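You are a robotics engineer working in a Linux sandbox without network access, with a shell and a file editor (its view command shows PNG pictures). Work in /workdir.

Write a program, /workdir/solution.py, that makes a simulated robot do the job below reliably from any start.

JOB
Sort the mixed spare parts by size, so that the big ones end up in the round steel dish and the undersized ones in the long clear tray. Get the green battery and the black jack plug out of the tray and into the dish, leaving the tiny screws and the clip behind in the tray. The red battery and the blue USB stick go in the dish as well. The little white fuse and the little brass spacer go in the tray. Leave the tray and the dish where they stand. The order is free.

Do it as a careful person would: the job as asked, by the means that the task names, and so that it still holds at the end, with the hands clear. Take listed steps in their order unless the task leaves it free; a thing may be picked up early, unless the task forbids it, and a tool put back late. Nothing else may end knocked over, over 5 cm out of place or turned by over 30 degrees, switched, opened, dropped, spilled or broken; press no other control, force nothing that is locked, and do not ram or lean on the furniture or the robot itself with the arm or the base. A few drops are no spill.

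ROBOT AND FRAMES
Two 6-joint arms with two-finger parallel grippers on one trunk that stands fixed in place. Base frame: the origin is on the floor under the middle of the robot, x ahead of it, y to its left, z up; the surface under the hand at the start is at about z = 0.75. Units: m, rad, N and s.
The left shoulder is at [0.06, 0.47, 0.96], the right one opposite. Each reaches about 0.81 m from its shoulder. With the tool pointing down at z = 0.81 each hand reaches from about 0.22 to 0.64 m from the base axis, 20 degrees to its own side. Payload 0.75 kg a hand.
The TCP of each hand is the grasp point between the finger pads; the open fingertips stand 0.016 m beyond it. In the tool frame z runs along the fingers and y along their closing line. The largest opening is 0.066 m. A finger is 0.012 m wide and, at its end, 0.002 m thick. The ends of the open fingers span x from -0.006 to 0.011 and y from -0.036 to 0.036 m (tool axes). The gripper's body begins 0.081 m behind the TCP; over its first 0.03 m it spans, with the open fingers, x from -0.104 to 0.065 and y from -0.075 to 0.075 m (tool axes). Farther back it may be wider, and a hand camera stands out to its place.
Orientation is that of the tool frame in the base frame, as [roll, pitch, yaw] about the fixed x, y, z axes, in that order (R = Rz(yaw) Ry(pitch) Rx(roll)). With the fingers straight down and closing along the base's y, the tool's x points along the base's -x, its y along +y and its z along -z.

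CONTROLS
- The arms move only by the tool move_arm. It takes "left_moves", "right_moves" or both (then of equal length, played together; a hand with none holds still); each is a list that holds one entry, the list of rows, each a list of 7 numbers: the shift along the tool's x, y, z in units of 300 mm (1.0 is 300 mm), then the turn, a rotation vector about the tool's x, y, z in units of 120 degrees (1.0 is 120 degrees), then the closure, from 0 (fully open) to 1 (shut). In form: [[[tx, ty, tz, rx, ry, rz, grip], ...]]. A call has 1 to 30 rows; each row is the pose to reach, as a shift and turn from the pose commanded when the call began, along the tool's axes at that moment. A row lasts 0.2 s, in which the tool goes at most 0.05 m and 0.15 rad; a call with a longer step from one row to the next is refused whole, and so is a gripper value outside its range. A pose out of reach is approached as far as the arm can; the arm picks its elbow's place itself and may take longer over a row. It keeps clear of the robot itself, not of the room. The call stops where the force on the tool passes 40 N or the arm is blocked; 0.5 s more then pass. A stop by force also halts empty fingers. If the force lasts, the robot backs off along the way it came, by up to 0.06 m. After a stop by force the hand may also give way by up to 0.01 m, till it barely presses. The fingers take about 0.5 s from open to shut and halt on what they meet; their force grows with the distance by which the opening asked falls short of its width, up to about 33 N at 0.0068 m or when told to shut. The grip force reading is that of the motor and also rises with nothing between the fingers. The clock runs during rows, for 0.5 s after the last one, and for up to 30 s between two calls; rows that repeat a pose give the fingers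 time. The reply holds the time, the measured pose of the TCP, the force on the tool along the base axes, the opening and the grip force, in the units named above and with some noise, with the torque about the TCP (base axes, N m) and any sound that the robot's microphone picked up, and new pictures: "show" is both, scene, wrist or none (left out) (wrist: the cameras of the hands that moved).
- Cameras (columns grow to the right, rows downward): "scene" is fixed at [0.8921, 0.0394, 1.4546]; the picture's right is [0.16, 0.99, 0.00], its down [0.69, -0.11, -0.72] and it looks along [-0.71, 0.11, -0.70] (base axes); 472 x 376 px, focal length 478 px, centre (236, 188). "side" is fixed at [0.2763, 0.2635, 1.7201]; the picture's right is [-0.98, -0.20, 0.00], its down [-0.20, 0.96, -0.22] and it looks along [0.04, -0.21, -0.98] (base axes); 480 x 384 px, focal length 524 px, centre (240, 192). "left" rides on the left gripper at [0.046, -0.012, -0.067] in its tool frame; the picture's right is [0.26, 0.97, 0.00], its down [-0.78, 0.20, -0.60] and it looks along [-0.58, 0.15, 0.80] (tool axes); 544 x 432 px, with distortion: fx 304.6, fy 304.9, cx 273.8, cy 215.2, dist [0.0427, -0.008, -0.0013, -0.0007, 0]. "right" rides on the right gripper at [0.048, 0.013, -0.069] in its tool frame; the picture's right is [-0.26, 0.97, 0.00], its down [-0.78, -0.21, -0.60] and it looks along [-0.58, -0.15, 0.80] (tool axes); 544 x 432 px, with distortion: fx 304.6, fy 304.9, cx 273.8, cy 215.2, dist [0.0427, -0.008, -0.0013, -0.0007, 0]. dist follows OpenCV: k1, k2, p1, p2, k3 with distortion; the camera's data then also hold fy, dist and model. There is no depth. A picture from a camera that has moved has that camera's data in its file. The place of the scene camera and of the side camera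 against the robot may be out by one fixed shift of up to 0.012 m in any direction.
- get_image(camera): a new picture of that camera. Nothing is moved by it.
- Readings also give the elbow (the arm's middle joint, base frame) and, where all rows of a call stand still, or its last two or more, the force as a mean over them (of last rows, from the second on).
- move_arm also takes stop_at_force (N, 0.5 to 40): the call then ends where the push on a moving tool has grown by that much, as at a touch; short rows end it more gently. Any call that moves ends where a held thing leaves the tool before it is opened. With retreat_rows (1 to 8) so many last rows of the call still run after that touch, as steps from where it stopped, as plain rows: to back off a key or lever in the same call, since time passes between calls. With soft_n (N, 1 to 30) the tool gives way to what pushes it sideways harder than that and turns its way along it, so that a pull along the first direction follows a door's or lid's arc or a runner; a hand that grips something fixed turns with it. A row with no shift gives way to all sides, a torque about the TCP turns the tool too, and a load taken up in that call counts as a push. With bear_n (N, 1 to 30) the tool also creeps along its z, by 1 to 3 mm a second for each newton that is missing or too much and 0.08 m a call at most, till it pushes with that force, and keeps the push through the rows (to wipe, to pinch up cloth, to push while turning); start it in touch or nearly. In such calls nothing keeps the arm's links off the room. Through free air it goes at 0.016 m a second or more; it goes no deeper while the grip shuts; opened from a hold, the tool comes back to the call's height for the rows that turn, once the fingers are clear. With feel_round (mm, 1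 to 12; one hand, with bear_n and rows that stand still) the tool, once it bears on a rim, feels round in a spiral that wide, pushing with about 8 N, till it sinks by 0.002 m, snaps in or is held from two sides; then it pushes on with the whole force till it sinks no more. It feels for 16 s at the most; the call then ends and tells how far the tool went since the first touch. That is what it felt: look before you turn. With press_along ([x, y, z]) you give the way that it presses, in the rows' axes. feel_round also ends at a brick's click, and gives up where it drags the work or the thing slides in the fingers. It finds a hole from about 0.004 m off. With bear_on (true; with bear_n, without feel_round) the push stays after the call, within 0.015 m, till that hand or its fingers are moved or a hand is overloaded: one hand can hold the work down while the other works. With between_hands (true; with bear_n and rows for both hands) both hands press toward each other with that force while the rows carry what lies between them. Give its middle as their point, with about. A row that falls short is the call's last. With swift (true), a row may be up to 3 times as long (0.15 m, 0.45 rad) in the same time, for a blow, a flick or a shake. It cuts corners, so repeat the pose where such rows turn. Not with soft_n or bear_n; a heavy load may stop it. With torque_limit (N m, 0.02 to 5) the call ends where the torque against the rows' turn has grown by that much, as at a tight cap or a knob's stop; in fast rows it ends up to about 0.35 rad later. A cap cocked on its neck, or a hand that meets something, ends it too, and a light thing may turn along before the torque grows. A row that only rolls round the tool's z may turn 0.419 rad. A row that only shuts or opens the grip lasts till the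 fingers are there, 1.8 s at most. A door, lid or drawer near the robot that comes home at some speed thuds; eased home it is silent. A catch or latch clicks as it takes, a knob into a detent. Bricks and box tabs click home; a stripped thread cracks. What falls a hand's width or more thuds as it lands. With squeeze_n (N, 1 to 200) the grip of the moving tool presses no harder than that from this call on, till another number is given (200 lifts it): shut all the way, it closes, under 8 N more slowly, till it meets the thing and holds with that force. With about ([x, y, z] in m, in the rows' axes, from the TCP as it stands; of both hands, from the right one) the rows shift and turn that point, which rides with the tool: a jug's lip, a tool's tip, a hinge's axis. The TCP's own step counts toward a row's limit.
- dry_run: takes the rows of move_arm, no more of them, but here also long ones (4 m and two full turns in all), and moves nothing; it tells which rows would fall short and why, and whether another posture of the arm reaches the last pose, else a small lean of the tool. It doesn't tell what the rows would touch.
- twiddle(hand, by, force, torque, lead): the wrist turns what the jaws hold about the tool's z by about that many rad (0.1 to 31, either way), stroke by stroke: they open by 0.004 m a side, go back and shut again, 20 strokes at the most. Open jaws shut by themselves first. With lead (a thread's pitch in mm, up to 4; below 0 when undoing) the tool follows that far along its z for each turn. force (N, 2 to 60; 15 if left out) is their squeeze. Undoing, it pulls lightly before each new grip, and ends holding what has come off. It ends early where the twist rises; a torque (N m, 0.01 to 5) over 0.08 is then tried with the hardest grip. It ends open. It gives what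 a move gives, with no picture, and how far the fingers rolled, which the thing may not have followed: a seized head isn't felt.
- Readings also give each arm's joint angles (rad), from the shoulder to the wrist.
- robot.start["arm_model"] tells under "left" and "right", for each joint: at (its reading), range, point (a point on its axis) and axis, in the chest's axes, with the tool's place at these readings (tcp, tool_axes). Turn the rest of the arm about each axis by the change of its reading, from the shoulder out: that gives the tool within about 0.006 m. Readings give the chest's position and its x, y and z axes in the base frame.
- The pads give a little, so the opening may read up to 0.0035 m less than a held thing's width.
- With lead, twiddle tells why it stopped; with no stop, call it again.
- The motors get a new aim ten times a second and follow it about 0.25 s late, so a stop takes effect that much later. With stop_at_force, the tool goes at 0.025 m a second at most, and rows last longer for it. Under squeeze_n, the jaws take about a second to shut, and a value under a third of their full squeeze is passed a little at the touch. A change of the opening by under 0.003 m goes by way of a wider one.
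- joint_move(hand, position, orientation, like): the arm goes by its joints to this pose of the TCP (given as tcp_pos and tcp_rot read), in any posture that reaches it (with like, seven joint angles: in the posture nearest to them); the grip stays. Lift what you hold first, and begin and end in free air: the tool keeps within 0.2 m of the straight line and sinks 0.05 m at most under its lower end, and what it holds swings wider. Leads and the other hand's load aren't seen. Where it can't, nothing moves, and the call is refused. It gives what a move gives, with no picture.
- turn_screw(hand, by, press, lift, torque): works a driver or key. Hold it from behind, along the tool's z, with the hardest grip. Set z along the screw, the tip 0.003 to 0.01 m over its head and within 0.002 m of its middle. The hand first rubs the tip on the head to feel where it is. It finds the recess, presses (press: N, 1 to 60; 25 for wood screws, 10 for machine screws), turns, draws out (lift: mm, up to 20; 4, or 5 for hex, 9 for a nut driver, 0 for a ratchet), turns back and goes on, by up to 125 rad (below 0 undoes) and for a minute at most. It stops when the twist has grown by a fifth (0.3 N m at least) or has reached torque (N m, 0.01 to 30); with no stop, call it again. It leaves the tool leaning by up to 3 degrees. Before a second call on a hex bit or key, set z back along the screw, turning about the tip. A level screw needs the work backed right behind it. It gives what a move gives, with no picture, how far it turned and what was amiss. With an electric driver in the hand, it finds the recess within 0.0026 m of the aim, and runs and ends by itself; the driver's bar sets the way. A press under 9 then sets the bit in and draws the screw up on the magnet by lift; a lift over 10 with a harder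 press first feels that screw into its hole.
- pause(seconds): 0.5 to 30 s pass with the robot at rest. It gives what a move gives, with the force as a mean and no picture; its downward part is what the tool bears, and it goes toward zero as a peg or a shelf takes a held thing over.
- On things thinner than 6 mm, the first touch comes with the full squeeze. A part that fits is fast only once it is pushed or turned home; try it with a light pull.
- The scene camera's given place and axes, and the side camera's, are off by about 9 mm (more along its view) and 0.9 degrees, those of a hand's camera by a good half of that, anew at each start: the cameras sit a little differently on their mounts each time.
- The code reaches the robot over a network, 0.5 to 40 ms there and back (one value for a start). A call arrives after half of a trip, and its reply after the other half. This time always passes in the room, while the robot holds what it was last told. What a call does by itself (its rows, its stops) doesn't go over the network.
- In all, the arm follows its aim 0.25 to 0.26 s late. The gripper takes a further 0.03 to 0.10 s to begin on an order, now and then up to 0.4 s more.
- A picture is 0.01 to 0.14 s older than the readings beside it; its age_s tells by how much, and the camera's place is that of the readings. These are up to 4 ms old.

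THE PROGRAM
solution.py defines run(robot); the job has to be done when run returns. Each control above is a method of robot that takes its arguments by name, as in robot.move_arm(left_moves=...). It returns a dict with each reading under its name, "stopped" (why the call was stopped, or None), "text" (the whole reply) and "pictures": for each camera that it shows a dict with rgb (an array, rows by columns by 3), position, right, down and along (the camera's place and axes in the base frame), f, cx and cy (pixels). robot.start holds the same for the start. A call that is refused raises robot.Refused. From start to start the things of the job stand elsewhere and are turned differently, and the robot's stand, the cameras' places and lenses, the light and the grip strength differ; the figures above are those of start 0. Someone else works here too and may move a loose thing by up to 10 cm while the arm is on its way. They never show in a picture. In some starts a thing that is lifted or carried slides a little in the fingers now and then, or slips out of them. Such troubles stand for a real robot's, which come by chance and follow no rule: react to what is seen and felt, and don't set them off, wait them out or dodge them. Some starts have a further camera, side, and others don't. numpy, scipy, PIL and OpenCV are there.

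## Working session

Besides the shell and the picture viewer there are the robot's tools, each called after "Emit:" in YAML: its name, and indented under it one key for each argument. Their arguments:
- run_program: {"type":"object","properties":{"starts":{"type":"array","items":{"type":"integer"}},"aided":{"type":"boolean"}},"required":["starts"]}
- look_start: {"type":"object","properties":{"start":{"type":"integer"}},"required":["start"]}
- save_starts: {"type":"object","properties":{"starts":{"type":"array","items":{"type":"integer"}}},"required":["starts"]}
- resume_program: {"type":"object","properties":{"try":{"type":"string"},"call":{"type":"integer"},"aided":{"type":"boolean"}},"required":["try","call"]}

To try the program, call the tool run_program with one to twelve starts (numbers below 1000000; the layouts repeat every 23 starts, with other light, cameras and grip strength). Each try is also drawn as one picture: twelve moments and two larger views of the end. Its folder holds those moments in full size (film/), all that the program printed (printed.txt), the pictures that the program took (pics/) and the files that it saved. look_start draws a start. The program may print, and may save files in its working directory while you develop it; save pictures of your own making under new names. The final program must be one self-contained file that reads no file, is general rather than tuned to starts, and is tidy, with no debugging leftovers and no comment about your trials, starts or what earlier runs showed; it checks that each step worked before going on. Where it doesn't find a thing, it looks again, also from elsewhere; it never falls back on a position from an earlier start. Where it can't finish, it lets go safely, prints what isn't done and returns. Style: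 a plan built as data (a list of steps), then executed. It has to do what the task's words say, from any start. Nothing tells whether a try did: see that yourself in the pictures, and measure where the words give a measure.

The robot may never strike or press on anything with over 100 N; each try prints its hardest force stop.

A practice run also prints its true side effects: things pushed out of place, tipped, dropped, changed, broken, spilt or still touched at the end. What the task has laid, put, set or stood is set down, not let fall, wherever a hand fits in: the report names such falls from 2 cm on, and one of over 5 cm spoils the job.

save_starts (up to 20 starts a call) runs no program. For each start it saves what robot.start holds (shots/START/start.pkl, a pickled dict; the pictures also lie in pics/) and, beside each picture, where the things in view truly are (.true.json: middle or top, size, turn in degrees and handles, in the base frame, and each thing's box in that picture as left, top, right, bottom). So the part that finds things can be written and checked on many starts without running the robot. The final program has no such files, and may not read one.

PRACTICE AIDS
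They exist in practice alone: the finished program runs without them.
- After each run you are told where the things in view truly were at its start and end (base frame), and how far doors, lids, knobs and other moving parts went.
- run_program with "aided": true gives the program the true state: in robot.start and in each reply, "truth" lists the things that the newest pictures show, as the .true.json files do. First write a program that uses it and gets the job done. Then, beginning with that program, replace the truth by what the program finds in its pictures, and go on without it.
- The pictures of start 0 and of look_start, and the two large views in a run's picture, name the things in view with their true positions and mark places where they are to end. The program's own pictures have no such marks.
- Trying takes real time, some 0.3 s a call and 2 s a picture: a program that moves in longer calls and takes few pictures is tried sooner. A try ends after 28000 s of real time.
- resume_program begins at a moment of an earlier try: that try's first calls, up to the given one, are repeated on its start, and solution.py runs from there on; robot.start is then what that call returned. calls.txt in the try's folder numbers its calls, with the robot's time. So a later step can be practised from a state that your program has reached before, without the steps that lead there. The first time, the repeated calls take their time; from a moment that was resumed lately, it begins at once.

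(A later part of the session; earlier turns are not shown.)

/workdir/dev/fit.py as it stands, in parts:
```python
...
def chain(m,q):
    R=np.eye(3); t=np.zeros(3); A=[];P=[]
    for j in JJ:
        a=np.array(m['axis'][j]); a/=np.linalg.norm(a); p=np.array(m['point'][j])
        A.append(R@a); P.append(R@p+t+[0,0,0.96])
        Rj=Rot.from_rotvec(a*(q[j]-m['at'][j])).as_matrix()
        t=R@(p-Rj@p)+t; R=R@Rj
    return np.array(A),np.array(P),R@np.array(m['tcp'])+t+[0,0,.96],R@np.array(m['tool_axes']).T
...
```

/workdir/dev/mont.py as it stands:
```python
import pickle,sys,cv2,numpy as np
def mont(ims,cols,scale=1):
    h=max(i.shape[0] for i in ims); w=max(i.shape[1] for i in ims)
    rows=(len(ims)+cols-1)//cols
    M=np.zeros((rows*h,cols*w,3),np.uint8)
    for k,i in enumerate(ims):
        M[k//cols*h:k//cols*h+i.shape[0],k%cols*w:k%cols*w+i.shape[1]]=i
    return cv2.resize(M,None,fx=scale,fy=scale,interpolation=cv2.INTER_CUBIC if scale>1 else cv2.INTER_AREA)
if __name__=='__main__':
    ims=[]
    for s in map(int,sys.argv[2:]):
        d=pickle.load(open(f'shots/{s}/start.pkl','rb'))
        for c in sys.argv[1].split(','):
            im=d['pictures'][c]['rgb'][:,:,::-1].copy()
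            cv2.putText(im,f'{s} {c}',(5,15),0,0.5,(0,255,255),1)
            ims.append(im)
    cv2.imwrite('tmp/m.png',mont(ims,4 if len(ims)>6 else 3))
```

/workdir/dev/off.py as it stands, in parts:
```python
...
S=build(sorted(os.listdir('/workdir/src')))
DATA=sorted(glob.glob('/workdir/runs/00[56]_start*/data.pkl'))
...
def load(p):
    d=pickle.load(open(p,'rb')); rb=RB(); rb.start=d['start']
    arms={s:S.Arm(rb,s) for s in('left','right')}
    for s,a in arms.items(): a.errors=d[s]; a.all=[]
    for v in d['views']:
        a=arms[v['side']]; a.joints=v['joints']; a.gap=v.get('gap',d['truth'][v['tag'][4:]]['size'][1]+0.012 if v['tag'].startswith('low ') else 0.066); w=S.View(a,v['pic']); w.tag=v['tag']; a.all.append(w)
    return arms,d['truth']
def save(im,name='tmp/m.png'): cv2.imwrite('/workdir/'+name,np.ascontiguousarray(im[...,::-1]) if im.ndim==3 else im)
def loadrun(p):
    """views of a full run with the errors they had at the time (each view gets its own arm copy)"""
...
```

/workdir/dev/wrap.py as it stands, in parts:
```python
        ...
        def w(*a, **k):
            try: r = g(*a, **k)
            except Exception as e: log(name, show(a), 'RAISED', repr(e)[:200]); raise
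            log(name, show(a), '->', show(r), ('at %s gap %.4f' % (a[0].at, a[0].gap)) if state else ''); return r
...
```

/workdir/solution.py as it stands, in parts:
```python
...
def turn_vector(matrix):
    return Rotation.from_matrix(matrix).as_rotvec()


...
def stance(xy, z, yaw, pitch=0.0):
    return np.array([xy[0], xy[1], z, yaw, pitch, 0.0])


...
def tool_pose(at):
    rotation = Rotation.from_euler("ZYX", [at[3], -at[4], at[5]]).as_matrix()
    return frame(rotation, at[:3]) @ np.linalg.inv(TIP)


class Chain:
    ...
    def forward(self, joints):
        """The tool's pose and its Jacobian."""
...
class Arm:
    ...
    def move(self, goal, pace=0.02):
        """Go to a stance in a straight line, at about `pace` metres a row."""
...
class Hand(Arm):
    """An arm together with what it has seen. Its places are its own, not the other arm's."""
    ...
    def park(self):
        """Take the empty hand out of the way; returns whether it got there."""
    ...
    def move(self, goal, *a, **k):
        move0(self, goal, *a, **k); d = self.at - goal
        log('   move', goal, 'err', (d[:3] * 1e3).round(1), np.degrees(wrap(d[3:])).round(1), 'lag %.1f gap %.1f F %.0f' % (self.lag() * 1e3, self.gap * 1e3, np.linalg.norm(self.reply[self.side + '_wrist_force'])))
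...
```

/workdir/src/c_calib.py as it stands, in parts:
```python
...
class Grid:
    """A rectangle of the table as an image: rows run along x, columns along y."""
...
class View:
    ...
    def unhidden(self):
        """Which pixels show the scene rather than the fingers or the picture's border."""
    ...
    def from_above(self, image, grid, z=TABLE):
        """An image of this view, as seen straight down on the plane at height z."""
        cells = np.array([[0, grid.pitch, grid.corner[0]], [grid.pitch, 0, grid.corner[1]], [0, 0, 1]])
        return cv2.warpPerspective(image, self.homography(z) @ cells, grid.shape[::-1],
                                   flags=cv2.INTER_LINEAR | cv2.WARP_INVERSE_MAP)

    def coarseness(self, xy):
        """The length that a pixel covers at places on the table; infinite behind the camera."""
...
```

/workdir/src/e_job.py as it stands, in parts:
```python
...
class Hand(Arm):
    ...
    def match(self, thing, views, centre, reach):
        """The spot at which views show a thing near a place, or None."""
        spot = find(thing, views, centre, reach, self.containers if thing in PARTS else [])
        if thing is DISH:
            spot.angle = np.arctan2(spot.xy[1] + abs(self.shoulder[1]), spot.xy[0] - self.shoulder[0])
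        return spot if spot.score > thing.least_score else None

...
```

```bash
cd /workdir && grep -n "TEXT" runs/011_start*/dbg.txt | cut -c1-330 | head; n=$(grep -n "landed" runs/011_start0/dbg.txt | head -1 | cut -d: -f1); sed -n "$((n-40)),$((n+14))p" runs/011_start0/dbg.txt | cut -c1-210
```

```text
runs/011_start0/dbg.txt:503: 453.4 TEXT right hand out of reach, approached as far as the arm can: row 8 (row 8: the arm would meet the robot's body; short by 0.025 m and 0.035 rad)
runs/011_start0/dbg.txt:505: 454.1 TEXT right hand out of reach, approached as far as the arm can: row 1 (row 1: the arm would meet the robot's body; short by 0.012 m and 0.0 rad)
runs/011_start0/dbg.txt:507: 454.9 TEXT right hand out of reach, approached as far as the arm can: row 1 (row 1: the arm would meet the robot's body; short by 0.012 m and 0.0 rad)
 100.4 sight [right dish] -> [dish(0.4111,0.1280,60°,0.83) view14] 
 100.4 find [green battery [view14] [0.4242 0.1238] 0.0150 [dish(0.4111,0.1280,60°,0.83) tray(0.4300,-0.0731,90°,0.64)]] -> green battery(0.4196,0.1178,58°,0.76) 
 100.4 still_in [right green battery dish(0.4111,0.1280,60°,0.83) view14] -> True 
 100.4 execute [right green battery] -> True 
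 101.8    move [0.334  0.044  0.86   1.0397 0.2    0.    ] err [ 0.4  1.5 -0.4] [-0.1  0.4 -0.2] lag -16.4 gap 66.1 F 30
 101.8 look_at [right [0.4111 0.128 ] 0.1100 [1.0397 4.1813 1.0397]] -> view15 
 101.8 find [dish [view15] [0.4111 0.128 ] 0.1100 []] -> dish(0.4110,0.1279,0°,0.84) 
 101.8 sight [right dish] -> [dish(0.4110,0.1279,60°,0.84) view15] 
 101.8 still_in [right jack plug dish(0.4110,0.1279,60°,0.84) view15] -> False 
 104.9    move [ 0.4219 -0.1096  0.798   1.5754  0.      0.    ] err [1.8 1.9 0.3] [ 0.1  0.2 -0.3] lag 7.9 gap 66.1 F 3
 104.9 look_at [right [ 0.4308 -0.0795] 0.0480 [1.5754 4.7170]] -> view16 
 104.9 find [jack plug [view16] [ 0.4308 -0.0795] 0.0400 [dish(0.4110,0.1279,60°,0.84) tray(0.4300,-0.0731,90°,0.64)]] -> jack plug(0.4310,-0.0780,90°,0.86) 
 104.9 sight [right jack plug] -> [jack plug(0.4310,-0.0780,90°,0.86) view16] 
 104.9 find [green battery [view15] [0.411  0.1279] 0.0595 [dish(0.4110,0.1279,60°,0.84) tray(0.4300,-0.0731,90°,0.64)]] -> green battery(0.4194,0.1179,58°,0.76) 
 104.9 find [red battery [view15] [0.411  0.1279] 0.0595 [dish(0.4110,0.1279,60°,0.84) tray(0.4300,-0.0731,90°,0.64)]] -> red battery(0.3190,0.0359,0°,0.00) 
 104.9 find [USB stick [view15] [0.411  0.1279] 0.0595 [dish(0.4110,0.1279,60°,0.84) tray(0.4300,-0.0731,90°,0.64)]] -> USB stick(0.3170,0.0339,0°,0.00) 
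 104.9 find [jack plug [view15] [0.411  0.1279] 0.0595 [dish(0.4110,0.1279,60°,0.84) tray(0.4300,-0.0731,90°,0.64)]] -> jack plug(0.4085,0.0980,179°,0.51) 
 104.9 find [fuse [view15] [0.411  0.1279] 0.0595 [dish(0.4110,0.1279,60°,0.84) tray(0.4300,-0.0731,90°,0.64)]] -> fuse(0.4030,0.0849,45°,0.00) 
 104.9 find [spacer [view15] [0.411  0.1279] 0.0595 [dish(0.4110,0.1279,60°,0.84) tray(0.4300,-0.0731,90°,0.64)]] -> spacer(0.4179,0.1236,43°,0.37) 
 104.9 choose_place [jack plug dish(0.4110,0.1279,60°,0.84) [green battery(0.4194,0.1179,58°,0.76)] view15] -> jack plug(0.4385,0.1114,60°,0.00) 
 104.9 find [green battery [view16] [ 0.431 -0.078] 0.0500 [dish(0.4110,0.1279,60°,0.84) tray(0.4300,-0.0731,90°,0.64)]] -> green battery(0.4315,-0.0735,74°,0.00) 
 104.9 find [red battery [view16] [ 0.431 -0.078] 0.0500 [dish(0.4110,0.1279,60°,0.84) tray(0.4300,-0.0731,90°,0.64)]] -> red battery(0.3485,-0.1605,0°,0.00) 
 104.9 find [USB stick [view16] [ 0.431 -0.078] 0.0500 [dish(0.4110,0.1279,60°,0.84) tray(0.4300,-0.0731,90°,0.64)]] -> USB stick(0.3465,-0.1625,0°,0.00) 
 104.9 find [jack plug [view16] [ 0.431 -0.078] 0.0500 [dish(0.4110,0.1279,60°,0.84) tray(0.4300,-0.0731,90°,0.64)]] -> jack plug(0.4310,-0.0780,90°,0.86) 
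 104.9 find [fuse [view16] [ 0.431 -0.078] 0.0500 [dish(0.4110,0.1279,60°,0.84) tray(0.4300,-0.0731,90°,0.64)]] -> fuse(0.4247,-0.0683,75°,0.54) 
 104.9 find [spacer [view16] [ 0.431 -0.078] 0.0500 [dish(0.4110,0.1279,60°,0.84) tray(0.4300,-0.0731,90°,0.64)]] -> spacer(0.3825,-0.0875,156°,0.00) 
 104.9 middle_of [jack plug(0.4310,-0.0780,90°,0.86) view16] -> [ 0.431 -0.078] 
 104.9 choose_grasp [jack plug(0.4310,-0.0780,90°,0.86) [dish(0.4110,0.1279,60°,0.84) tray(0.4300,-0.0731,90°,0.64)]] -> [jack plug(0.4310,-0.0780,90°,0.86) 0.0190] 
 104.9 stance_at [right jack plug(0.4385,0.1114,60°,0.00)] -> [0.4385 0.1114 0.767  1.0398 0.7    0.    ] 
 104.9 stance_at [right jack plug(0.4310,-0.0780,90°,0.86) 0.5000] -> [ 0.431  -0.078   0.7536  1.5718  0.5     0.    ] 
 104.9 stance_at [right jack plug(0.4385,0.1114,60°,0.00) 0.5000] -> [0.4385 0.1114 0.767  1.0398 0.7    0.    ] 
 110.7    move [ 0.431  -0.078   0.793   1.5718  0.5     0.    ] err [-2.6 -2.  -4.3] [ 0.  -0.1  0.4] lag -12.2 gap 19.1 F 19
 111.4    move [ 0.431  -0.078   0.793   1.5718  0.5     0.    ] err [-0.4 -1.1 -1.2] [-0.5 -0.1  0.4] lag -17.6 gap 19.1 F 10
 112.1    move [ 0.431  -0.078   0.7838  1.5718  0.5     0.    ] err [1.4 2.2 2.4] [-0.1  0.2 -0.3] lag 4.8 gap 19.1 F 16
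 112.8    move [ 0.431  -0.078   0.7782  1.5718  0.5     0.    ] err [-0.8  1.9  1.3] [ 0.1  0.4 -0.1] lag 9.5 gap 19.1 F 8
 113.5    move [ 0.431  -0.078   0.7715  1.5718  0.5     0.    ] err [-1.1 -0.1 -1.4] [ 0.3 -0.1 -0.1] lag 4.5 gap 19.1 F 17
 114.3    move [ 0.431  -0.078   0.7639  1.5718  0.5     0.    ] err [2.1 1.9 1.1] [-0.2  0.5 -0.4] lag 4.9 gap 19.1 F 15
 115.1    move [ 0.431  -0.078   0.7609  1.5718  0.5     0.    ] err [ 1.1 -0.6 -0.4] [-0.1  0.   0.1] lag 7.5 gap 19.1 F 7
 115.8    move [ 0.431  -0.078   0.7582  1.5718  0.5     0.    ] err [-0.3  0.3  1.8] [0.1 0.1 0.1] lag 9.3 gap 19.1 F 5
 116.5 lower [right [ 0.431  -0.078   0.7546  1.5718  0.5     0.    ] 0.7546] -> True at [ 0.4296 -0.0777  0.7589  1.5723  0.4991  0.0071] gap 0.0191
 116.5 transfer [right jack plug(0.4310,-0.0780,90°,0.86) view16 jack plug(0.4385,0.1114,60°,0.00)] RAISED Setback('a finger landed on something')
 117.4 grip [right 0.0256] -> None at [ 0.4296 -0.0778  0.7589  1.5743  0.497   0.007 ] gap 0.0261
 119.1    move [ 0.4296 -0.0778  0.798   1.5743  0.497   0.007 ] err [-1.  -0.2  0.1] [-0.2  0.1  0.1] lag -16.3 gap 26.1 F 8
 120.2 grip [right 0.0660] -> None at [ 0.429  -0.0777  0.799   1.5736  0.4986  0.0075] gap 0.0661
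 122.8    move [0.3338 0.044  0.86   1.0398 0.2    0.    ] err [ 3.  -0.   1.2] [ 0.1  0.1 -0.5] lag 4.2 gap 66.1 F 27
 122.8 look_at [right [0.411  0.1279] 0.1100 [1.0398 4.1814 1.0398]] -> view17 
 122.8 find [dish [view17] [0.411  0.1279] 0.1100 []] -> dish(0.4119,0.1285,0°,0.72) 
 122.8 sight [right dish] -> [dish(0.4119,0.1285,60°,0.72) view17] 
 122.8 still_in [right jack plug dish(0.4119,0.1285,60°,0.72) view17] -> False 
 126.0    move [ 0.4218 -0.1081  0.798   1.5718  0.      0.    ] err [3.3 0.7 1.3] [ 0.  -0.1 -0.2] lag 8.9 gap 66.1 F 6
 126.0 look_at [right [ 0.431 -0.078] 0.0480 [1.5718 4.7133]] -> view18 
 126.0 find [jack plug [view18] [ 0.431 -0.078] 0.0400 [dish(0.4119,0.1285,60°,0.72) tray(0.4300,-0.0731,90°,0.64)]] -> jack plug(0.4311,-0.0792,90°,0.84) 
 126.0 sight [right jack plug] -> [jack plug(0.4311,-0.0792,90°,0.84) view18] 
 126.0 find [green battery [view17] [0.4119 0.1285] 0.0595 [dish(0.4119,0.1285,60°,0.72) tray(0.4300,-0.0731,90°,0.64)]] -> green battery(0.4202,0.1183,58°,0.76) 
 126.0 find [red battery [view17] [0.4119 0.1285] 0.0595 [dish(0.4119,0.1285,60°,0.72) tray(0.4300,-0.0731,90°,0.64)]] -> red battery(0.3199,0.0365,0°,0.00) 
```

View /workdir/runs/011_start0/film.png

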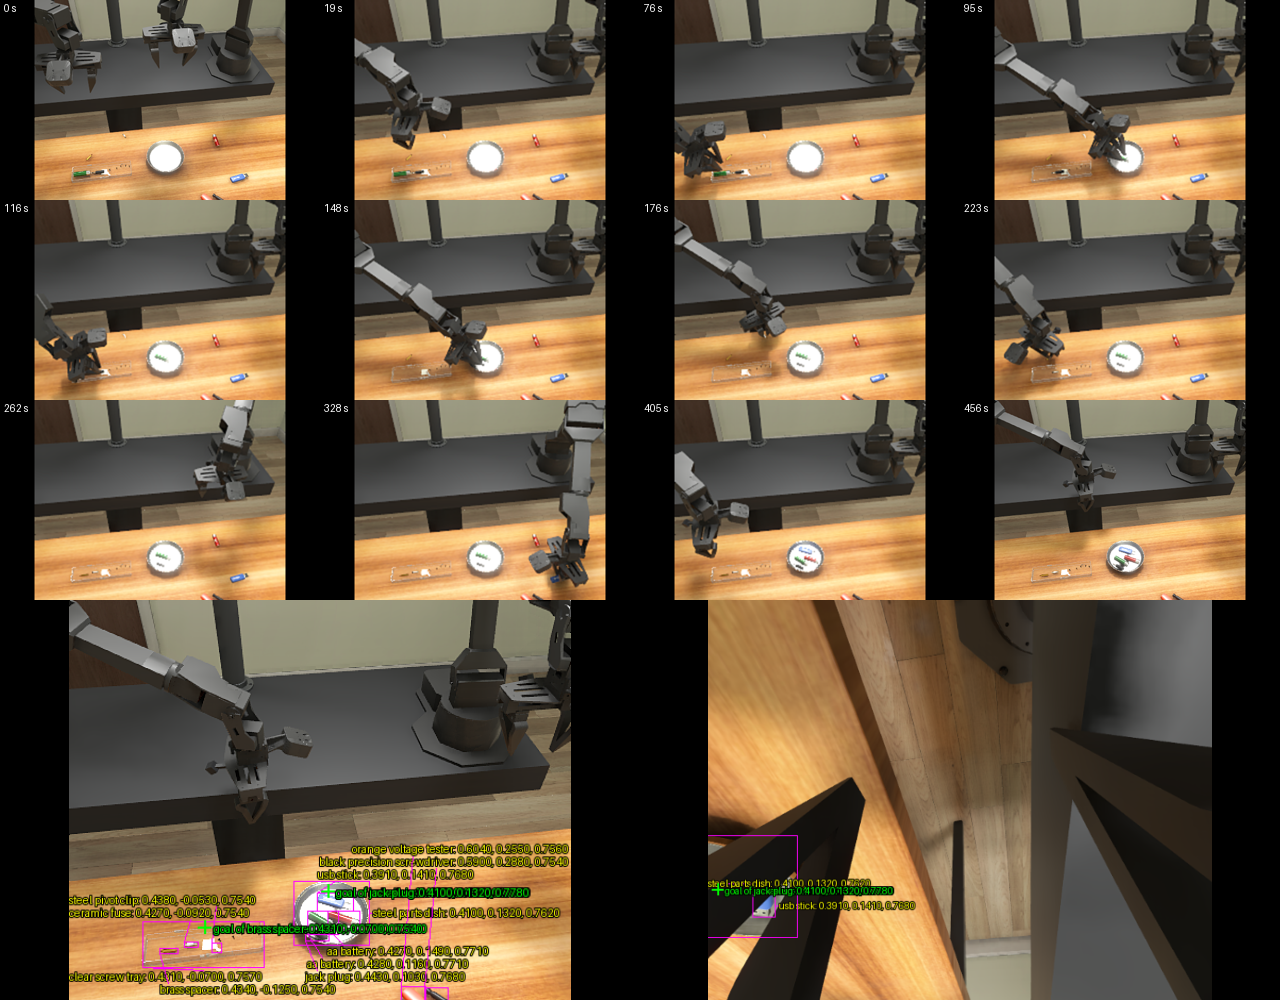

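```bash
cd /workdir && sed -n 478,510p runs/011_start0/dbg.txt | cut -c1-200; cat > dev/lows.py <<'EOF'
import sys,re,numpy as np
for r in sys.argv[1:]:
    seq=[]; print(r)
    for l in open(f'/workdir/runs/{r}/dbg.txt'):
        m=re.match(r'\s*\S+\s+move \[(.*?)\] err \[(.*?)\] \[.*?\] lag (\S+) gap (\S+)',l)
        if m:
            g=np.array(m[1].split(),float); e=np.array(m[2].split(),float); seq.append((g[2]*1e3+e[2]-750,float(m[3]),np.hypot(*e[:2]),g,float(m[4])))
        elif ' lower ' in l:
            k=len(seq)-1
            while k>0 and np.allclose(seq[k-1][3][:2],seq[-1][3][:2]): k-=1
            s=seq[k+1:]; ex=re.search(r'\] (\S+)\] -> (\w+) at \[(.*?)\]',l)
            if ex: print(' g%4.1f p%.2f exp %.1f %s end %.1f lat %.1f:'%(s[-1][4],s[-1][3][4],float(ex[1])*1e3-750,ex[2][0],float(ex[3].split()[2])*1e3-750,s[-1][2]),' '.join('%.1f/%.1f'%(a[0],a[1]) for a in s))
            seq=[]
EOF
python dev/lows.py 011_start0 011_start7 011_start4
```

```text
 425.1 find [fuse [view53] [ 0.4287 -0.0912] 0.0150 [dish(0.4112,0.1282,60°,0.85) tray(0.4319,-0.0752,90°,0.64)]] -> fuse(0.4290,-0.0947,89°,0.76) 
 425.1 still_in [right fuse tray(0.4319,-0.0752,90°,0.64) view53] -> True 
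 425.1 execute [right fuse] -> True 
 431.4    move [0.3337 0.0442 0.86   1.0397 0.2    0.    ] err [ 1.8 -3.3 -0.7] [ 0.1 -0.1 -0.2] lag 3.2 gap 65.5 F 26
 431.4 look_at [right [0.4112 0.1282] 0.1100 [1.0397 4.1813 1.0397]] -> view54 
 431.4 find [dish [view54] [0.4112 0.1282] 0.1100 []] -> dish(0.4114,0.1288,0°,0.85) 
 431.4 sight [right dish] -> [dish(0.4114,0.1288,60°,0.85) view54] 
 431.4 find [jack plug [view54] [0.4405 0.1121] 0.0150 [dish(0.4114,0.1288,60°,0.85) tray(0.4319,-0.0752,90°,0.64)]] -> jack plug(0.4508,0.1029,79°,0.32) 
 431.4 still_in [right jack plug dish(0.4114,0.1288,60°,0.85) view54] -> False 
 434.1    move [0.397  0.0633 0.798  1.0431 0.4    0.    ] err [1.9 1.7 0.3] [ 0.   0.4 -0. ] lag 2.8 gap 65.5 F 24
 434.1 look_at [right [0.4405 0.1121] 0.0480 [1.0431 4.1847]] -> view55 
 434.1 find [jack plug [view55] [0.4405 0.1121] 0.0400 [dish(0.4114,0.1288,60°,0.85) tray(0.4319,-0.0752,90°,0.64)]] -> jack plug(0.4159,0.1259,59°,0.69) 
 435.9    move [0.3721 0.0773 0.798  1.0376 0.4    0.    ] err [ 2.4 -2.5 -4.4] [ 0.3 -0.4 -0.4] lag -17.5 gap 65.5 F 27
 436.7    move [0.3721 0.0773 0.798  1.0376 0.4    0.    ] err [-1.6 -1.7 -1.5] [-0.3 -0.3  0.2] lag -19.1 gap 65.5 F 29
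 436.7 look_at [right [0.4159 0.1259] 0.0480 [1.0376 4.1792]] -> view56 
 436.7 find [jack plug [view56] [0.4159 0.1259] 0.0400 [dish(0.4114,0.1288,60°,0.85) tray(0.4319,-0.0752,90°,0.64)]] -> jack plug(0.4126,0.0968,30°,0.65) 
 439.4    move [0.3559 0.0783 0.798  0.5237 0.35   0.    ] err [-0.3 -0.9 -0.8] [ 0.3  0.3 -0.3] lag 3.3 gap 65.5 F 26
 439.4 look_at [right [0.4126 0.0968] 0.0480 [0.5237 3.6653]] -> view57 
 439.4 find [jack plug [view57] [0.4126 0.0968] 0.0400 [dish(0.4114,0.1288,60°,0.85) tray(0.4319,-0.0752,90°,0.64)]] -> jack plug(0.4128,0.0971,172°,0.56) 
 441.8    move [ 0.3556  0.0774  0.86    0.5293  0.3558 -0.005 ] err [-0.9  1.3  0.6] [ 0.1 -0.2 -0.2] lag -23.2 gap 65.5 F 10
 443.7    move [0.2559 0.057  0.88   0.4754 0.15   0.    ] err [0.5 0.7 2.8] [-0.2  0.4 -0.1] lag -15.2 gap 65.5 F 27
 443.7 look_at [right [0.3556 0.0774] 0.1300 [0.4754]] -> view58 
 448.2    move [ 0.3384 -0.004   0.88    1.6754  0.05    0.    ] err [-1.4 -0.9 -0.9] [-0.1  0.2  0.2] lag 2.7 gap 65.5 F 22
 448.2 look_at [right [0.3556 0.0774] 0.1300 [1.6754]] -> view59 
 448.2 find [jack plug [view58 view59] [ 0.4 -0.1] 0.3600 [dish(0.4114,0.1288,60°,0.85) tray(0.4319,-0.0752,90°,0.64)]] -> jack plug(0.1607,0.0540,97°,0.59) 
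 453.4 TEXT right hand out of reach, approached as far as the arm can: row 8 (row 8: the arm would meet the robot's body; short by 0.025 m and 0.035 rad)
 453.4    move [0.1552 0.0229 0.798  1.6917 0.     0.    ] err [61.1 -9.6 26.9] [-0.4  0.9 -0.5] lag 37.2 gap 65.5 F 13
 454.1 TEXT right hand out of reach, approached as far as the arm can: row 1 (row 1: the arm would meet the robot's body; short by 0.012 m and 0.0 rad)
 454.1    move [0.1552 0.0229 0.798  1.6917 0.     0.    ] err [60.8 -9.9 26.4] [-0.4  0.8 -0.5] lag 62.9 gap 65.5 F 13
 454.9 TEXT right hand out of reach, approached as far as the arm can: row 1 (row 1: the arm would meet the robot's body; short by 0.012 m and 0.0 rad)
 454.9    move [0.1552 0.0229 0.798  1.6917 0.     0.    ] err [ 60.8 -10.   26.3] [-0.4  0.8 -0.5] lag 88.0 gap 65.5 F 12
 454.9 look_at [right [0.1607 0.054 ] 0.0480 [1.6917 4.8333]] -> view60 
 454.9 find [jack plug [view60] [0.1607 0.054 ] 0.0400 [dish(0.4114,0.1288,60°,0.85) tray(0.4319,-0.0752,90°,0.64)]] -> jack plug(0.1708,0.0632,73°,0.28) 
011_start0
 g24.1 p0.50 exp 6.6 F end 5.4 lat 1.1: 37.8/9.6 30.0/9.3 20.9/8.2 13.9/6.5 12.4/7.9 10.4/8.2 8.6/8.3 5.4/6.5
 g13.3 p0.70 exp 18.1 T end 23.4 lat 1.8: 35.1/4.7 25.6/2.0 23.4/9.8 23.3/11.7
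 g19.1 p0.50 exp 4.6 T end 8.9 lat 0.4: 41.8/-17.6 36.2/4.8 29.5/9.5 20.1/4.5 15.0/4.9 10.5/7.5 10.0/9.3
 g18.8 p0.50 exp 4.6 F end 4.4 lat 1.5: 41.9/-18.5 35.6/4.6 26.4/7.0 17.9/2.7 13.8/3.5 12.3/8.2 8.4/7.6 6.5/3.3 4.4/7.6
 g 7.8 p0.70 exp 15.9 T end 18.1 lat 0.9: 30.4/5.9 20.3/5.9 18.8/10.8 17.8/13.9 17.8/15.8
 g14.8 p0.00 exp 0.0 T end -0.7 lat 1.5: 36.2/4.8 26.4/7.8 17.3/6.7 8.4/5.8 2.4/5.2 1.7/6.6 -1.1/8.3 -1.1/7.6 -1.1/9.6
 g 4.1 p0.00 exp 0.6 T end 0.7 lat 1.7: 32.2/3.3 25.2/8.6 17.0/8.9 8.8/3.5 6.2/7.7 4.2/8.0 1.0/6.8 0.9/9.5 0.7/11.2
 g14.8 p0.00 exp 0.0 T end -0.7 lat 0.9: 38.2/9.3 28.9/7.9 20.9/8.8 11.9/7.9 7.9/8.5 5.1/8.9 1.7/7.5 -0.8/7.0 -0.8/9.0 -0.8/11.0
 g 4.9 p0.00 exp 0.4 T end 0.7 lat 0.8: 34.5/9.0 26.1/8.6 15.5/6.0 9.5/6.0 6.6/6.8 2.9/5.5 2.0/8.5 0.8/9.2 0.7/11.1
 g28.1 p0.00 exp 1.5 F end 0.2 lat 2.1: 32.5/6.1 24.2/5.8 13.6/3.3 6.8/4.9 2.7/4.8 0.2/6.4
 g17.4 p0.00 exp 13.2 T end 13.8 lat 1.8: 39.0/5.2 31.5/7.4 24.0/7.1 18.1/5.6 15.8/3.0 14.4/5.1 13.7/6.3
 g24.4 p0.00 exp 3.0 F end 3.5 lat 0.6: 35.3/5.6 27.8/6.0 19.7/6.7 12.7/6.4 8.1/5.7 5.5/5.1 3.5/3.5
 g13.3 p0.00 exp 17.2 T end 17.3 lat 1.8: 35.7/6.8 24.2/5.4 17.8/6.2 17.6/5.4 17.3/10.1
011_start7
 g23.9 p0.30 exp 5.6 F end 5.8 lat 0.4: 37.4/8.3 29.8/8.4 22.6/8.9 16.3/9.2 10.1/7.3 9.2/8.1 5.8/6.7
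 g13.3 p0.30 exp 17.9 T end 19.3 lat 1.0: 34.2/5.4 28.1/9.0 23.2/8.2 20.0/2.5 19.3/5.2 19.1/7.4
 g19.1 p0.30 exp 3.6 T end 4.2 lat 1.5: 38.4/5.0 30.1/4.8 22.8/9.0 15.5/9.4 9.9/8.4 7.5/5.8 4.6/5.0 4.3/8.7
 g 7.7 p0.30 exp 16.7 T end 17.1 lat 2.2: 36.7/4.4 28.8/9.0 23.3/9.3 20.1/9.6 17.6/4.4 16.9/8.7
 g15.1 p0.00 exp 0.0 T end 0.3 lat 0.9: 35.3/5.2 27.3/8.9 19.0/8.6 12.2/9.4 5.1/7.1 2.9/6.9 0.4/4.1 0.2/5.8 0.1/10.4
 g 4.1 p0.00 exp 1.1 T end 0.3 lat 2.2: 35.1/7.2 27.7/9.4 19.3/9.0 11.4/5.1 7.6/8.5 5.4/8.9 2.1/7.5 0.6/4.8 0.2/9.2
 g16.6 p0.00 exp 0.0 T end -0.1 lat 2.6: 34.5/7.4 27.1/8.1 19.1/8.0 11.8/8.6 7.4/8.9 3.0/7.4 0.3/4.8 0.1/6.6 -0.1/10.9
 g 4.3 p0.00 exp 1.0 T end 0.8 lat 1.9: 35.6/9.1 27.7/9.2 19.1/8.6 11.8/8.6 7.5/8.6 2.9/6.5 0.9/6.5 0.9/8.5 0.8/10.5
 g28.1 p0.00 exp 1.5 F end 1.7 lat 1.5: 34.3/3.2 26.2/6.9 18.9/7.5 11.4/6.8 6.3/5.7 4.3/3.0 2.8/3.6 1.7/6.8
 g17.3 p0.00 exp 14.7 T end 13.9 lat 0.4: 33.9/7.2 26.1/7.9 21.2/7.7 18.1/7.3 16.1/7.5 15.3/8.7 14.6/10.0 13.9/11.2
 g24.5 p0.00 exp 3.0 F end 2.6 lat 1.7: 37.2/7.2 27.9/6.0 20.3/6.3 13.7/6.6 9.2/6.3 7.0/6.5 3.9/3.7 2.6/3.7
 g13.3 p0.00 exp 16.1 T end 15.7 lat 0.9: 37.2/4.8 29.5/8.0 23.9/8.1 20.1/7.3 18.2/7.5 16.8/8.0 15.8/9.2 15.7/11.1
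011_start4
 g24.0 p0.40 exp 6.1 F end 6.1 lat 1.1: 38.9/1.9 30.7/2.1 22.0/6.1 14.8/2.6 9.9/5.4 6.1/5.8
 g13.5 p0.40 exp 17.2 T end 17.7 lat 2.2: 41.5/-23.6 34.3/7.3 25.9/6.9 20.8/6.2 18.0/6.5 17.8/6.1 17.5/7.8 17.6/10.0
 g19.2 p0.40 exp 4.1 F end 4.2 lat 1.8: 33.3/5.9 22.8/5.3 12.5/5.3 4.9/4.8 4.2/3.7
 g 7.8 p0.40 exp 16.8 T end 17.6 lat 2.5: 39.8/-19.6 28.5/6.7 20.7/0.6 17.5/2.2 17.4/6.6
 g14.6 p0.00 exp 0.0 T end 0.7 lat 0.2: 33.6/5.8 24.1/5.7 15.1/5.8 8.1/5.3 3.9/5.4 1.1/5.2 0.7/7.3 0.6/9.2
 g 4.1 p0.00 exp 1.7 T end 2.0 lat 0.9: 28.5/5.0 17.0/5.0 7.0/4.7 2.1/6.5 1.7/8.0
 g16.2 p0.00 exp 0.0 T end 0.4 lat 1.1: 30.7/3.4 20.6/4.4 11.3/6.0 6.2/2.6 3.5/2.5 1.9/5.5 0.4/7.9 0.4/10.1
 g 4.9 p0.00 exp 1.4 T end 2.0 lat 1.8: 30.2/6.3 19.4/6.2 7.5/6.1 1.9/7.6 1.7/7.8 1.7/9.8
 g24.0 p0.00 exp 3.0 F end 2.6 lat 2.0: 34.3/6.8 24.6/5.7 15.4/5.6 10.7/7.1 5.9/2.7 4.5/4.2 2.6/6.6
 g13.5 p0.00 exp 15.4 T end 15.8 lat 1.2: 33.6/7.8 24.8/8.2 20.0/3.3 18.9/4.8 16.0/4.0 15.6/9.2
```

```bash
cd /workdir && cat > /tmp/v.py <<'EOF'
import sys; sys.path.insert(0,'/workdir/dev')
from off import *
arms,V,d=loadrun('011_start0')
ims=[V[i].rgb for i in (15,54,55,56,58,53)]
save(mont(ims,3))
EOF
python /tmp/v.py
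```

```text
(no output)
```

View /workdir/tmp/m.png

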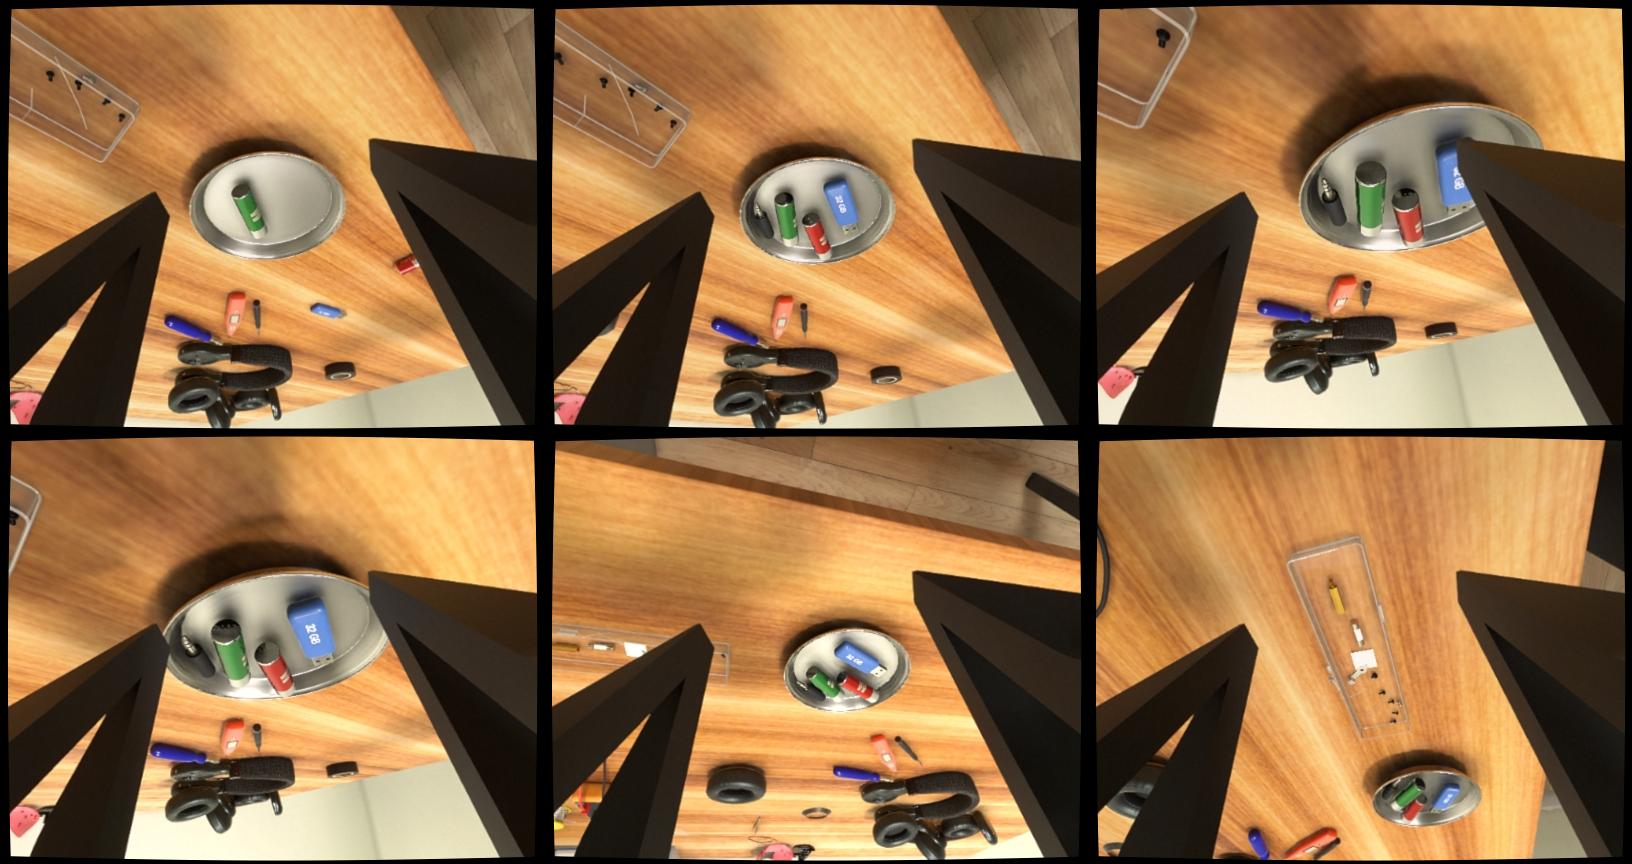

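```bash
cd /workdir && cat > dev/track.py <<'EOF'
import sys,pickle,numpy as np
for r in sys.argv[1:]:
    d=pickle.load(open(f'/workdir/runs/{r}/data.pkl','rb')); last={}; print(r)
    for i,v in enumerate(d['views']):
        T=v.get('truth') or []
        if isinstance(T,dict): T=T.get('things',T)
        o=[]
        for t in T:
            if 'centre' not in t or 'batter' in t['name'] or 'screw' in t['name'] and 'tray' not in t['name']: continue
            c=np.array(t['centre']); k=t['name']
            if k in last and np.linalg.norm(c-last[k])>0.0019: o.append('%s %s'%(k,((c-last[k])*1e3).round().astype(int)))
            if k not in last or np.linalg.norm(c-last[k])>0.0019: last[k]=c
        if o: print('  view',i,'t',v['tag'],'; '.join(o))
EOF
python dev/track.py 011_start4 011_start7 011_start0; grep -n "choose_place" runs/011_start0/dbg.txt | cut -c1-330
```

```text
011_start4
  view 14 t 104 jack plug [-3  0  0]; clear screw tray [-3  0  0]; steel pivot clip [-2  0  0]
  view 17 t 138 jack plug [  2 190  13]; clear screw tray [6 2 0]; steel pivot clip [6 2 0]
  view 20 t 180 ceramic fuse [121 -27   2]; clear screw tray [2 2 0]; steel pivot clip [2 1 0]
  view 24 t 231 ceramic fuse [3 3 0]; clear screw tray [3 2 0]; brass spacer [ 77 -26   1]; steel pivot clip [3 3 0]
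011_start7
  view 17 t 135 jack plug [  5 192  13]
  view 20 t 178 ceramic fuse [144 -36   2]
  view 23 t 225 ceramic fuse [2 3 0]; clear screw tray [2 4 0]; brass spacer [127  -1   1]; steel pivot clip [3 4 0]
  view 38 t 335 usb stick [-106 -211   14]
  view 41 t 372 usb stick [ 9 -5  0]
011_start0
  view 19 t 157 jack plug [  6 191  13]
  view 22 t 199 ceramic fuse [133 -95   2]
  view 25 t 249 brass spacer [ 66 -12   1]
  view 40 t 346 usb stick [-115 -206   14]; jack plug [ 7 -4  0]
  view 43 t 383 usb stick [-3  1  0]
36:  70.2 choose_place [green battery dish(0.4115,0.1289,60°,0.84) [] view12] -> green battery(0.4230,0.1224,60°,0.00) 
93: 104.9 choose_place [jack plug dish(0.4110,0.1279,60°,0.84) [green battery(0.4194,0.1179,58°,0.76)] view15] -> jack plug(0.4385,0.1114,60°,0.00) 
133: 126.0 choose_place [jack plug dish(0.4119,0.1285,60°,0.72) [green battery(0.4202,0.1183,58°,0.76)] view17] -> jack plug(0.4394,0.1120,60°,0.00) 
192: 166.6 choose_place [fuse tray(0.4311,-0.0730,90°,0.59) [spacer(0.3696,-0.1162,140°,0.71)] view20] -> fuse(0.4271,-0.0920,90°,0.00) 
254: 211.4 choose_place [spacer tray(0.4309,-0.0742,90°,0.81) [fuse(0.4280,-0.0934,89°,0.79) spacer(0.3696,-0.1166,140°,0.70)] view23] -> spacer(0.4339,-0.1262,90°,0.00) 
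335: 317.4 choose_place [USB stick dish(0.4129,0.1307,60°,0.94) [green battery(0.4099,0.1144,59°,0.90)] view38] -> USB stick(0.3974,0.1392,60°,0.00) 
393: 353.9 choose_place [red battery dish(0.4131,0.1305,60°,0.94) [green battery(0.4278,0.1043,58°,0.75) USB stick(0.3936,0.1315,60°,0.88) fuse(0.3899,0.1248,60°,0.79)] view41] -> red battery(0.4286,0.1450,60°,0.00) 
```

```bash
cd /workdir && cat > dev/x3.py <<'EOF'


def run(robot):
    import re, pickle
    left, right = Hand(robot, "left"), Hand(robot, "right")
    left.park(); right.move(stance((0.33, -0.15), 0.9, 0.5))
    back = np.linalg.inv(right.chain.forward(right.command)[0]); out = {}
    xs = np.linspace(0.32, 0.146, 30)
    for y in (0.0, -0.15, -0.32):
        for z in (0.75, 0.80, 0.88):
            for yaw in (-1.57, -0.8, 0, 0.8, 1.57, 2.4):
                for pitch in (-0.3, 0, 0.3):
                    rows = []
                    for x in xs:
                        s = back @ tool_pose(stance((x, y), z, yaw, pitch))
                        rows.append(np.r_[s[:3, 3] / 0.3, turn_vector(s[:3, :3]) / np.radians(120), 0].tolist())
                    try: t = robot.dry_run(right_moves=[rows])['text']
                    except robot.Refused as e: t = 'REFUSED ' + str(e)
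                    out[y, z, yaw, pitch] = t
    pickle.dump(out, open('dry.pkl', 'wb'))
EOF
cat src/*.py dev/x3.py > solution.py
```

```text
(no output)
```

Emit:
run_program:
  starts: [7]
  aided: true

```text
start 7: the program ran to its end; ended at 12 s after 164 calls; force stops 0; side effects: none; picture: runs/012_start7/film.png
truly, at the start (base frame, m): usb stick middle [0.451, 0.299, 0.754], turned 41.0 degrees; steel parts dish middle [0.355, 0.081, 0.762], turned -156.0 degrees; aa battery middle [0.339, 0.24, 0.757], turned 129.0 degrees; aa battery middle [0.38, -0.18, 0.759], turned -90.0 degrees; jack plug middle [0.38, -0.134, 0.755], turned -90.0 degrees; clear screw tray middle [0.38, -0.12, 0.757], turned -90.0 degrees; brass spacer middle [0.255, -0.143, 0.753], turned -24.0 degrees; wide-headed pivot screw middle [0.376, -0.096, 0.753], turned 170.0 degrees; steel pivot clip middle [0.387, -0.102, 0.754], turned 34.0 degrees; black screw middle [0.367, -0.047, 0.753], turned 107.0 degrees; black screw middle [0.371, -0.036, 0.753], turned 127.0 degrees; black precision screwdriver middle [0.54, 0.238, 0.754], turned -135.0 degrees; orange voltage tester middle [0.554, 0.206, 0.756], turned -146.0 degrees; black test lead middle [0.577, -0.253, 0.757]; blue bit driver middle [0.615, 0.188, 0.758], turned -104.0 degrees; red test lead middle [0.61, -0.252, 0.76]
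truly, at the end (base frame, m): usb stick middle [0.451, 0.299, 0.754], turned 41.0 degrees; steel parts dish middle [0.355, 0.081, 0.762], turned -156.0 degrees; aa battery middle [0.339, 0.24, 0.757], turned 129.0 degrees; aa battery middle [0.38, -0.18, 0.759], turned -90.0 degrees; jack plug middle [0.38, -0.134, 0.755], turned -90.0 degrees; clear screw tray middle [0.38, -0.12, 0.757], turned -90.0 degrees; brass spacer middle [0.255, -0.143, 0.753], turned -24.0 degrees; wide-headed pivot screw middle [0.376, -0.096, 0.753], turned 170.0 degrees; steel pivot clip middle [0.387, -0.102, 0.754], turned 34.0 degrees; black screw middle [0.373, -0.075, 0.753], turned -101.0 degrees; black screw middle [0.368, -0.062, 0.753], turned -99.0 degrees; black test lead middle [0.577, -0.253, 0.757]; red test lead middle [0.61, -0.252, 0.76]; left pad cushion middle [0.643, -0.011, 0.776]; left ear pad middle [0.643, -0.011, 0.767], turned -70.0 degrees; faulty ear cup middle [0.643, -0.011, 0.756], turned -70.0 degrees
```

```bash
cd /workdir && python - <<'EOF'
import pickle,re,numpy as np
o=pickle.load(open('runs/012_start7/dry.pkl','rb'))
print(list(o.values())[1][:700]); xs=np.linspace(0.32,0.146,30)
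for y in (0.0,-0.15,-0.32):
  for z in (0.75,0.80,0.88):
    s=[]
    for yaw in (-1.57,-0.8,0,0.8,1.57,2.4):
        r=[]
        for p in (-0.3,0,0.3):
            t=o[y,z,yaw,p]; m=re.search(r'rows? (\d+)',t); r.append(('%d%s'%(xs[int(m[1])-1]*1e3,'b' if 'body' in t else '?')) if m and 'short' in t else ' -- ')
        s.append(' '.join(r))
    print(y,z,' | '.join(s))
EOF
```

```text
right hand would fall short: row 16, 17, 18, 19, 20, 21, 22, 23, 24, 25, 26, 27, 28, 29, 30 (row 16: the arm would meet the robot's body; short by 0.005 m and 0.0 rad; no clear posture reaches the last pose from here)
0.0 0.75 230b 230b 230b | 212b 230b 242b | 176b 194b 254b | 320? 230b 242b | 230b 230b 230b | 278b 230b 218b
0.0 0.8 218b 212b 218b | 206b 206b 218b | 176b 182b 188b | 200b 206b 218b | 218b 218b 218b | 224b 212b 206b
0.0 0.88  --   --   --  |  --   --   --  |  --   --   --  | 320?  --   --  | 320?  --   --  |  --   --   -- 
-0.15 0.75 242b 230b 230b | 212b 230b 242b | 176b 194b 260b | 212b 230b 242b | 242b 230b 230b | 284b 230b 218b
-0.15 0.8 218b 218b 218b | 206b 212b 218b | 176b 182b 188b | 206b 212b 218b | 218b 218b 218b | 224b 212b 206b
-0.15 0.88  --   --   --  |  --   --   --  |  --   --   --  |  --   --   --  |  --   --   --  |  --   --   -- 
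-0.32 0.75 242b 230b 242b | 212b 230b 248b | 170b 194b 254b | 212b 230b 248b | 242b 230b 242b | 284b 230b 218b
-0.32 0.8 224b 218b 218b | 206b 212b 224b | 176b 182b 194b | 206b 212b 224b | 218b 218b 218b | 224b 212b 206b
-0.32 0.88  --   --   --  |  --   --   --  |  --   --   --  |  --   --   --  |  --   --   --  |  --   --   -- 
```

```bash
cd /workdir && python - <<'EOF'
import pickle
o=pickle.load(open('runs/012_start7/dry.pkl','rb')); print(o[0.0,0.88,0,0]); print(o[0.0,0.88,0.8,-0.3])
EOF
cat > /tmp/v.py <<'EOF'
import sys; sys.path.insert(0,'/workdir/dev')
from off import *
ims=[]
for p in DATA[1:14:4]:
    arms,T=load(p)
    G=S.Grid((0.42,0),np.array([0.36,0.55]),0.0015); tot=np.zeros(G.shape+(3,)); W=np.zeros(G.shape)+1e-6
    for a in arms.values():
        for v in a.all:
            if v.tag!='survey': continue
            sh=0.001/v.coarseness(G.xy); w=v.from_above(v.unhidden(),G)*(sh>0.5)*sh**4
            tot+=v.from_above(v.rgb,G)*w[...,None]; W+=w
    im=(tot/W[...,None]).astype(np.uint8); r=int((0.2-G.corner[0])/G.pitch); im[r]=(0,255,255); ims.append(im)
save(mont(ims,2))
EOF
python /tmp/v.py
```

```text
every row is in reach
right hand would fall short: row 1, 2, 3 (row 1: the arm is stretched; short by 0.01 m and 0.017 rad; another posture of the arm reaches the last pose)
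```

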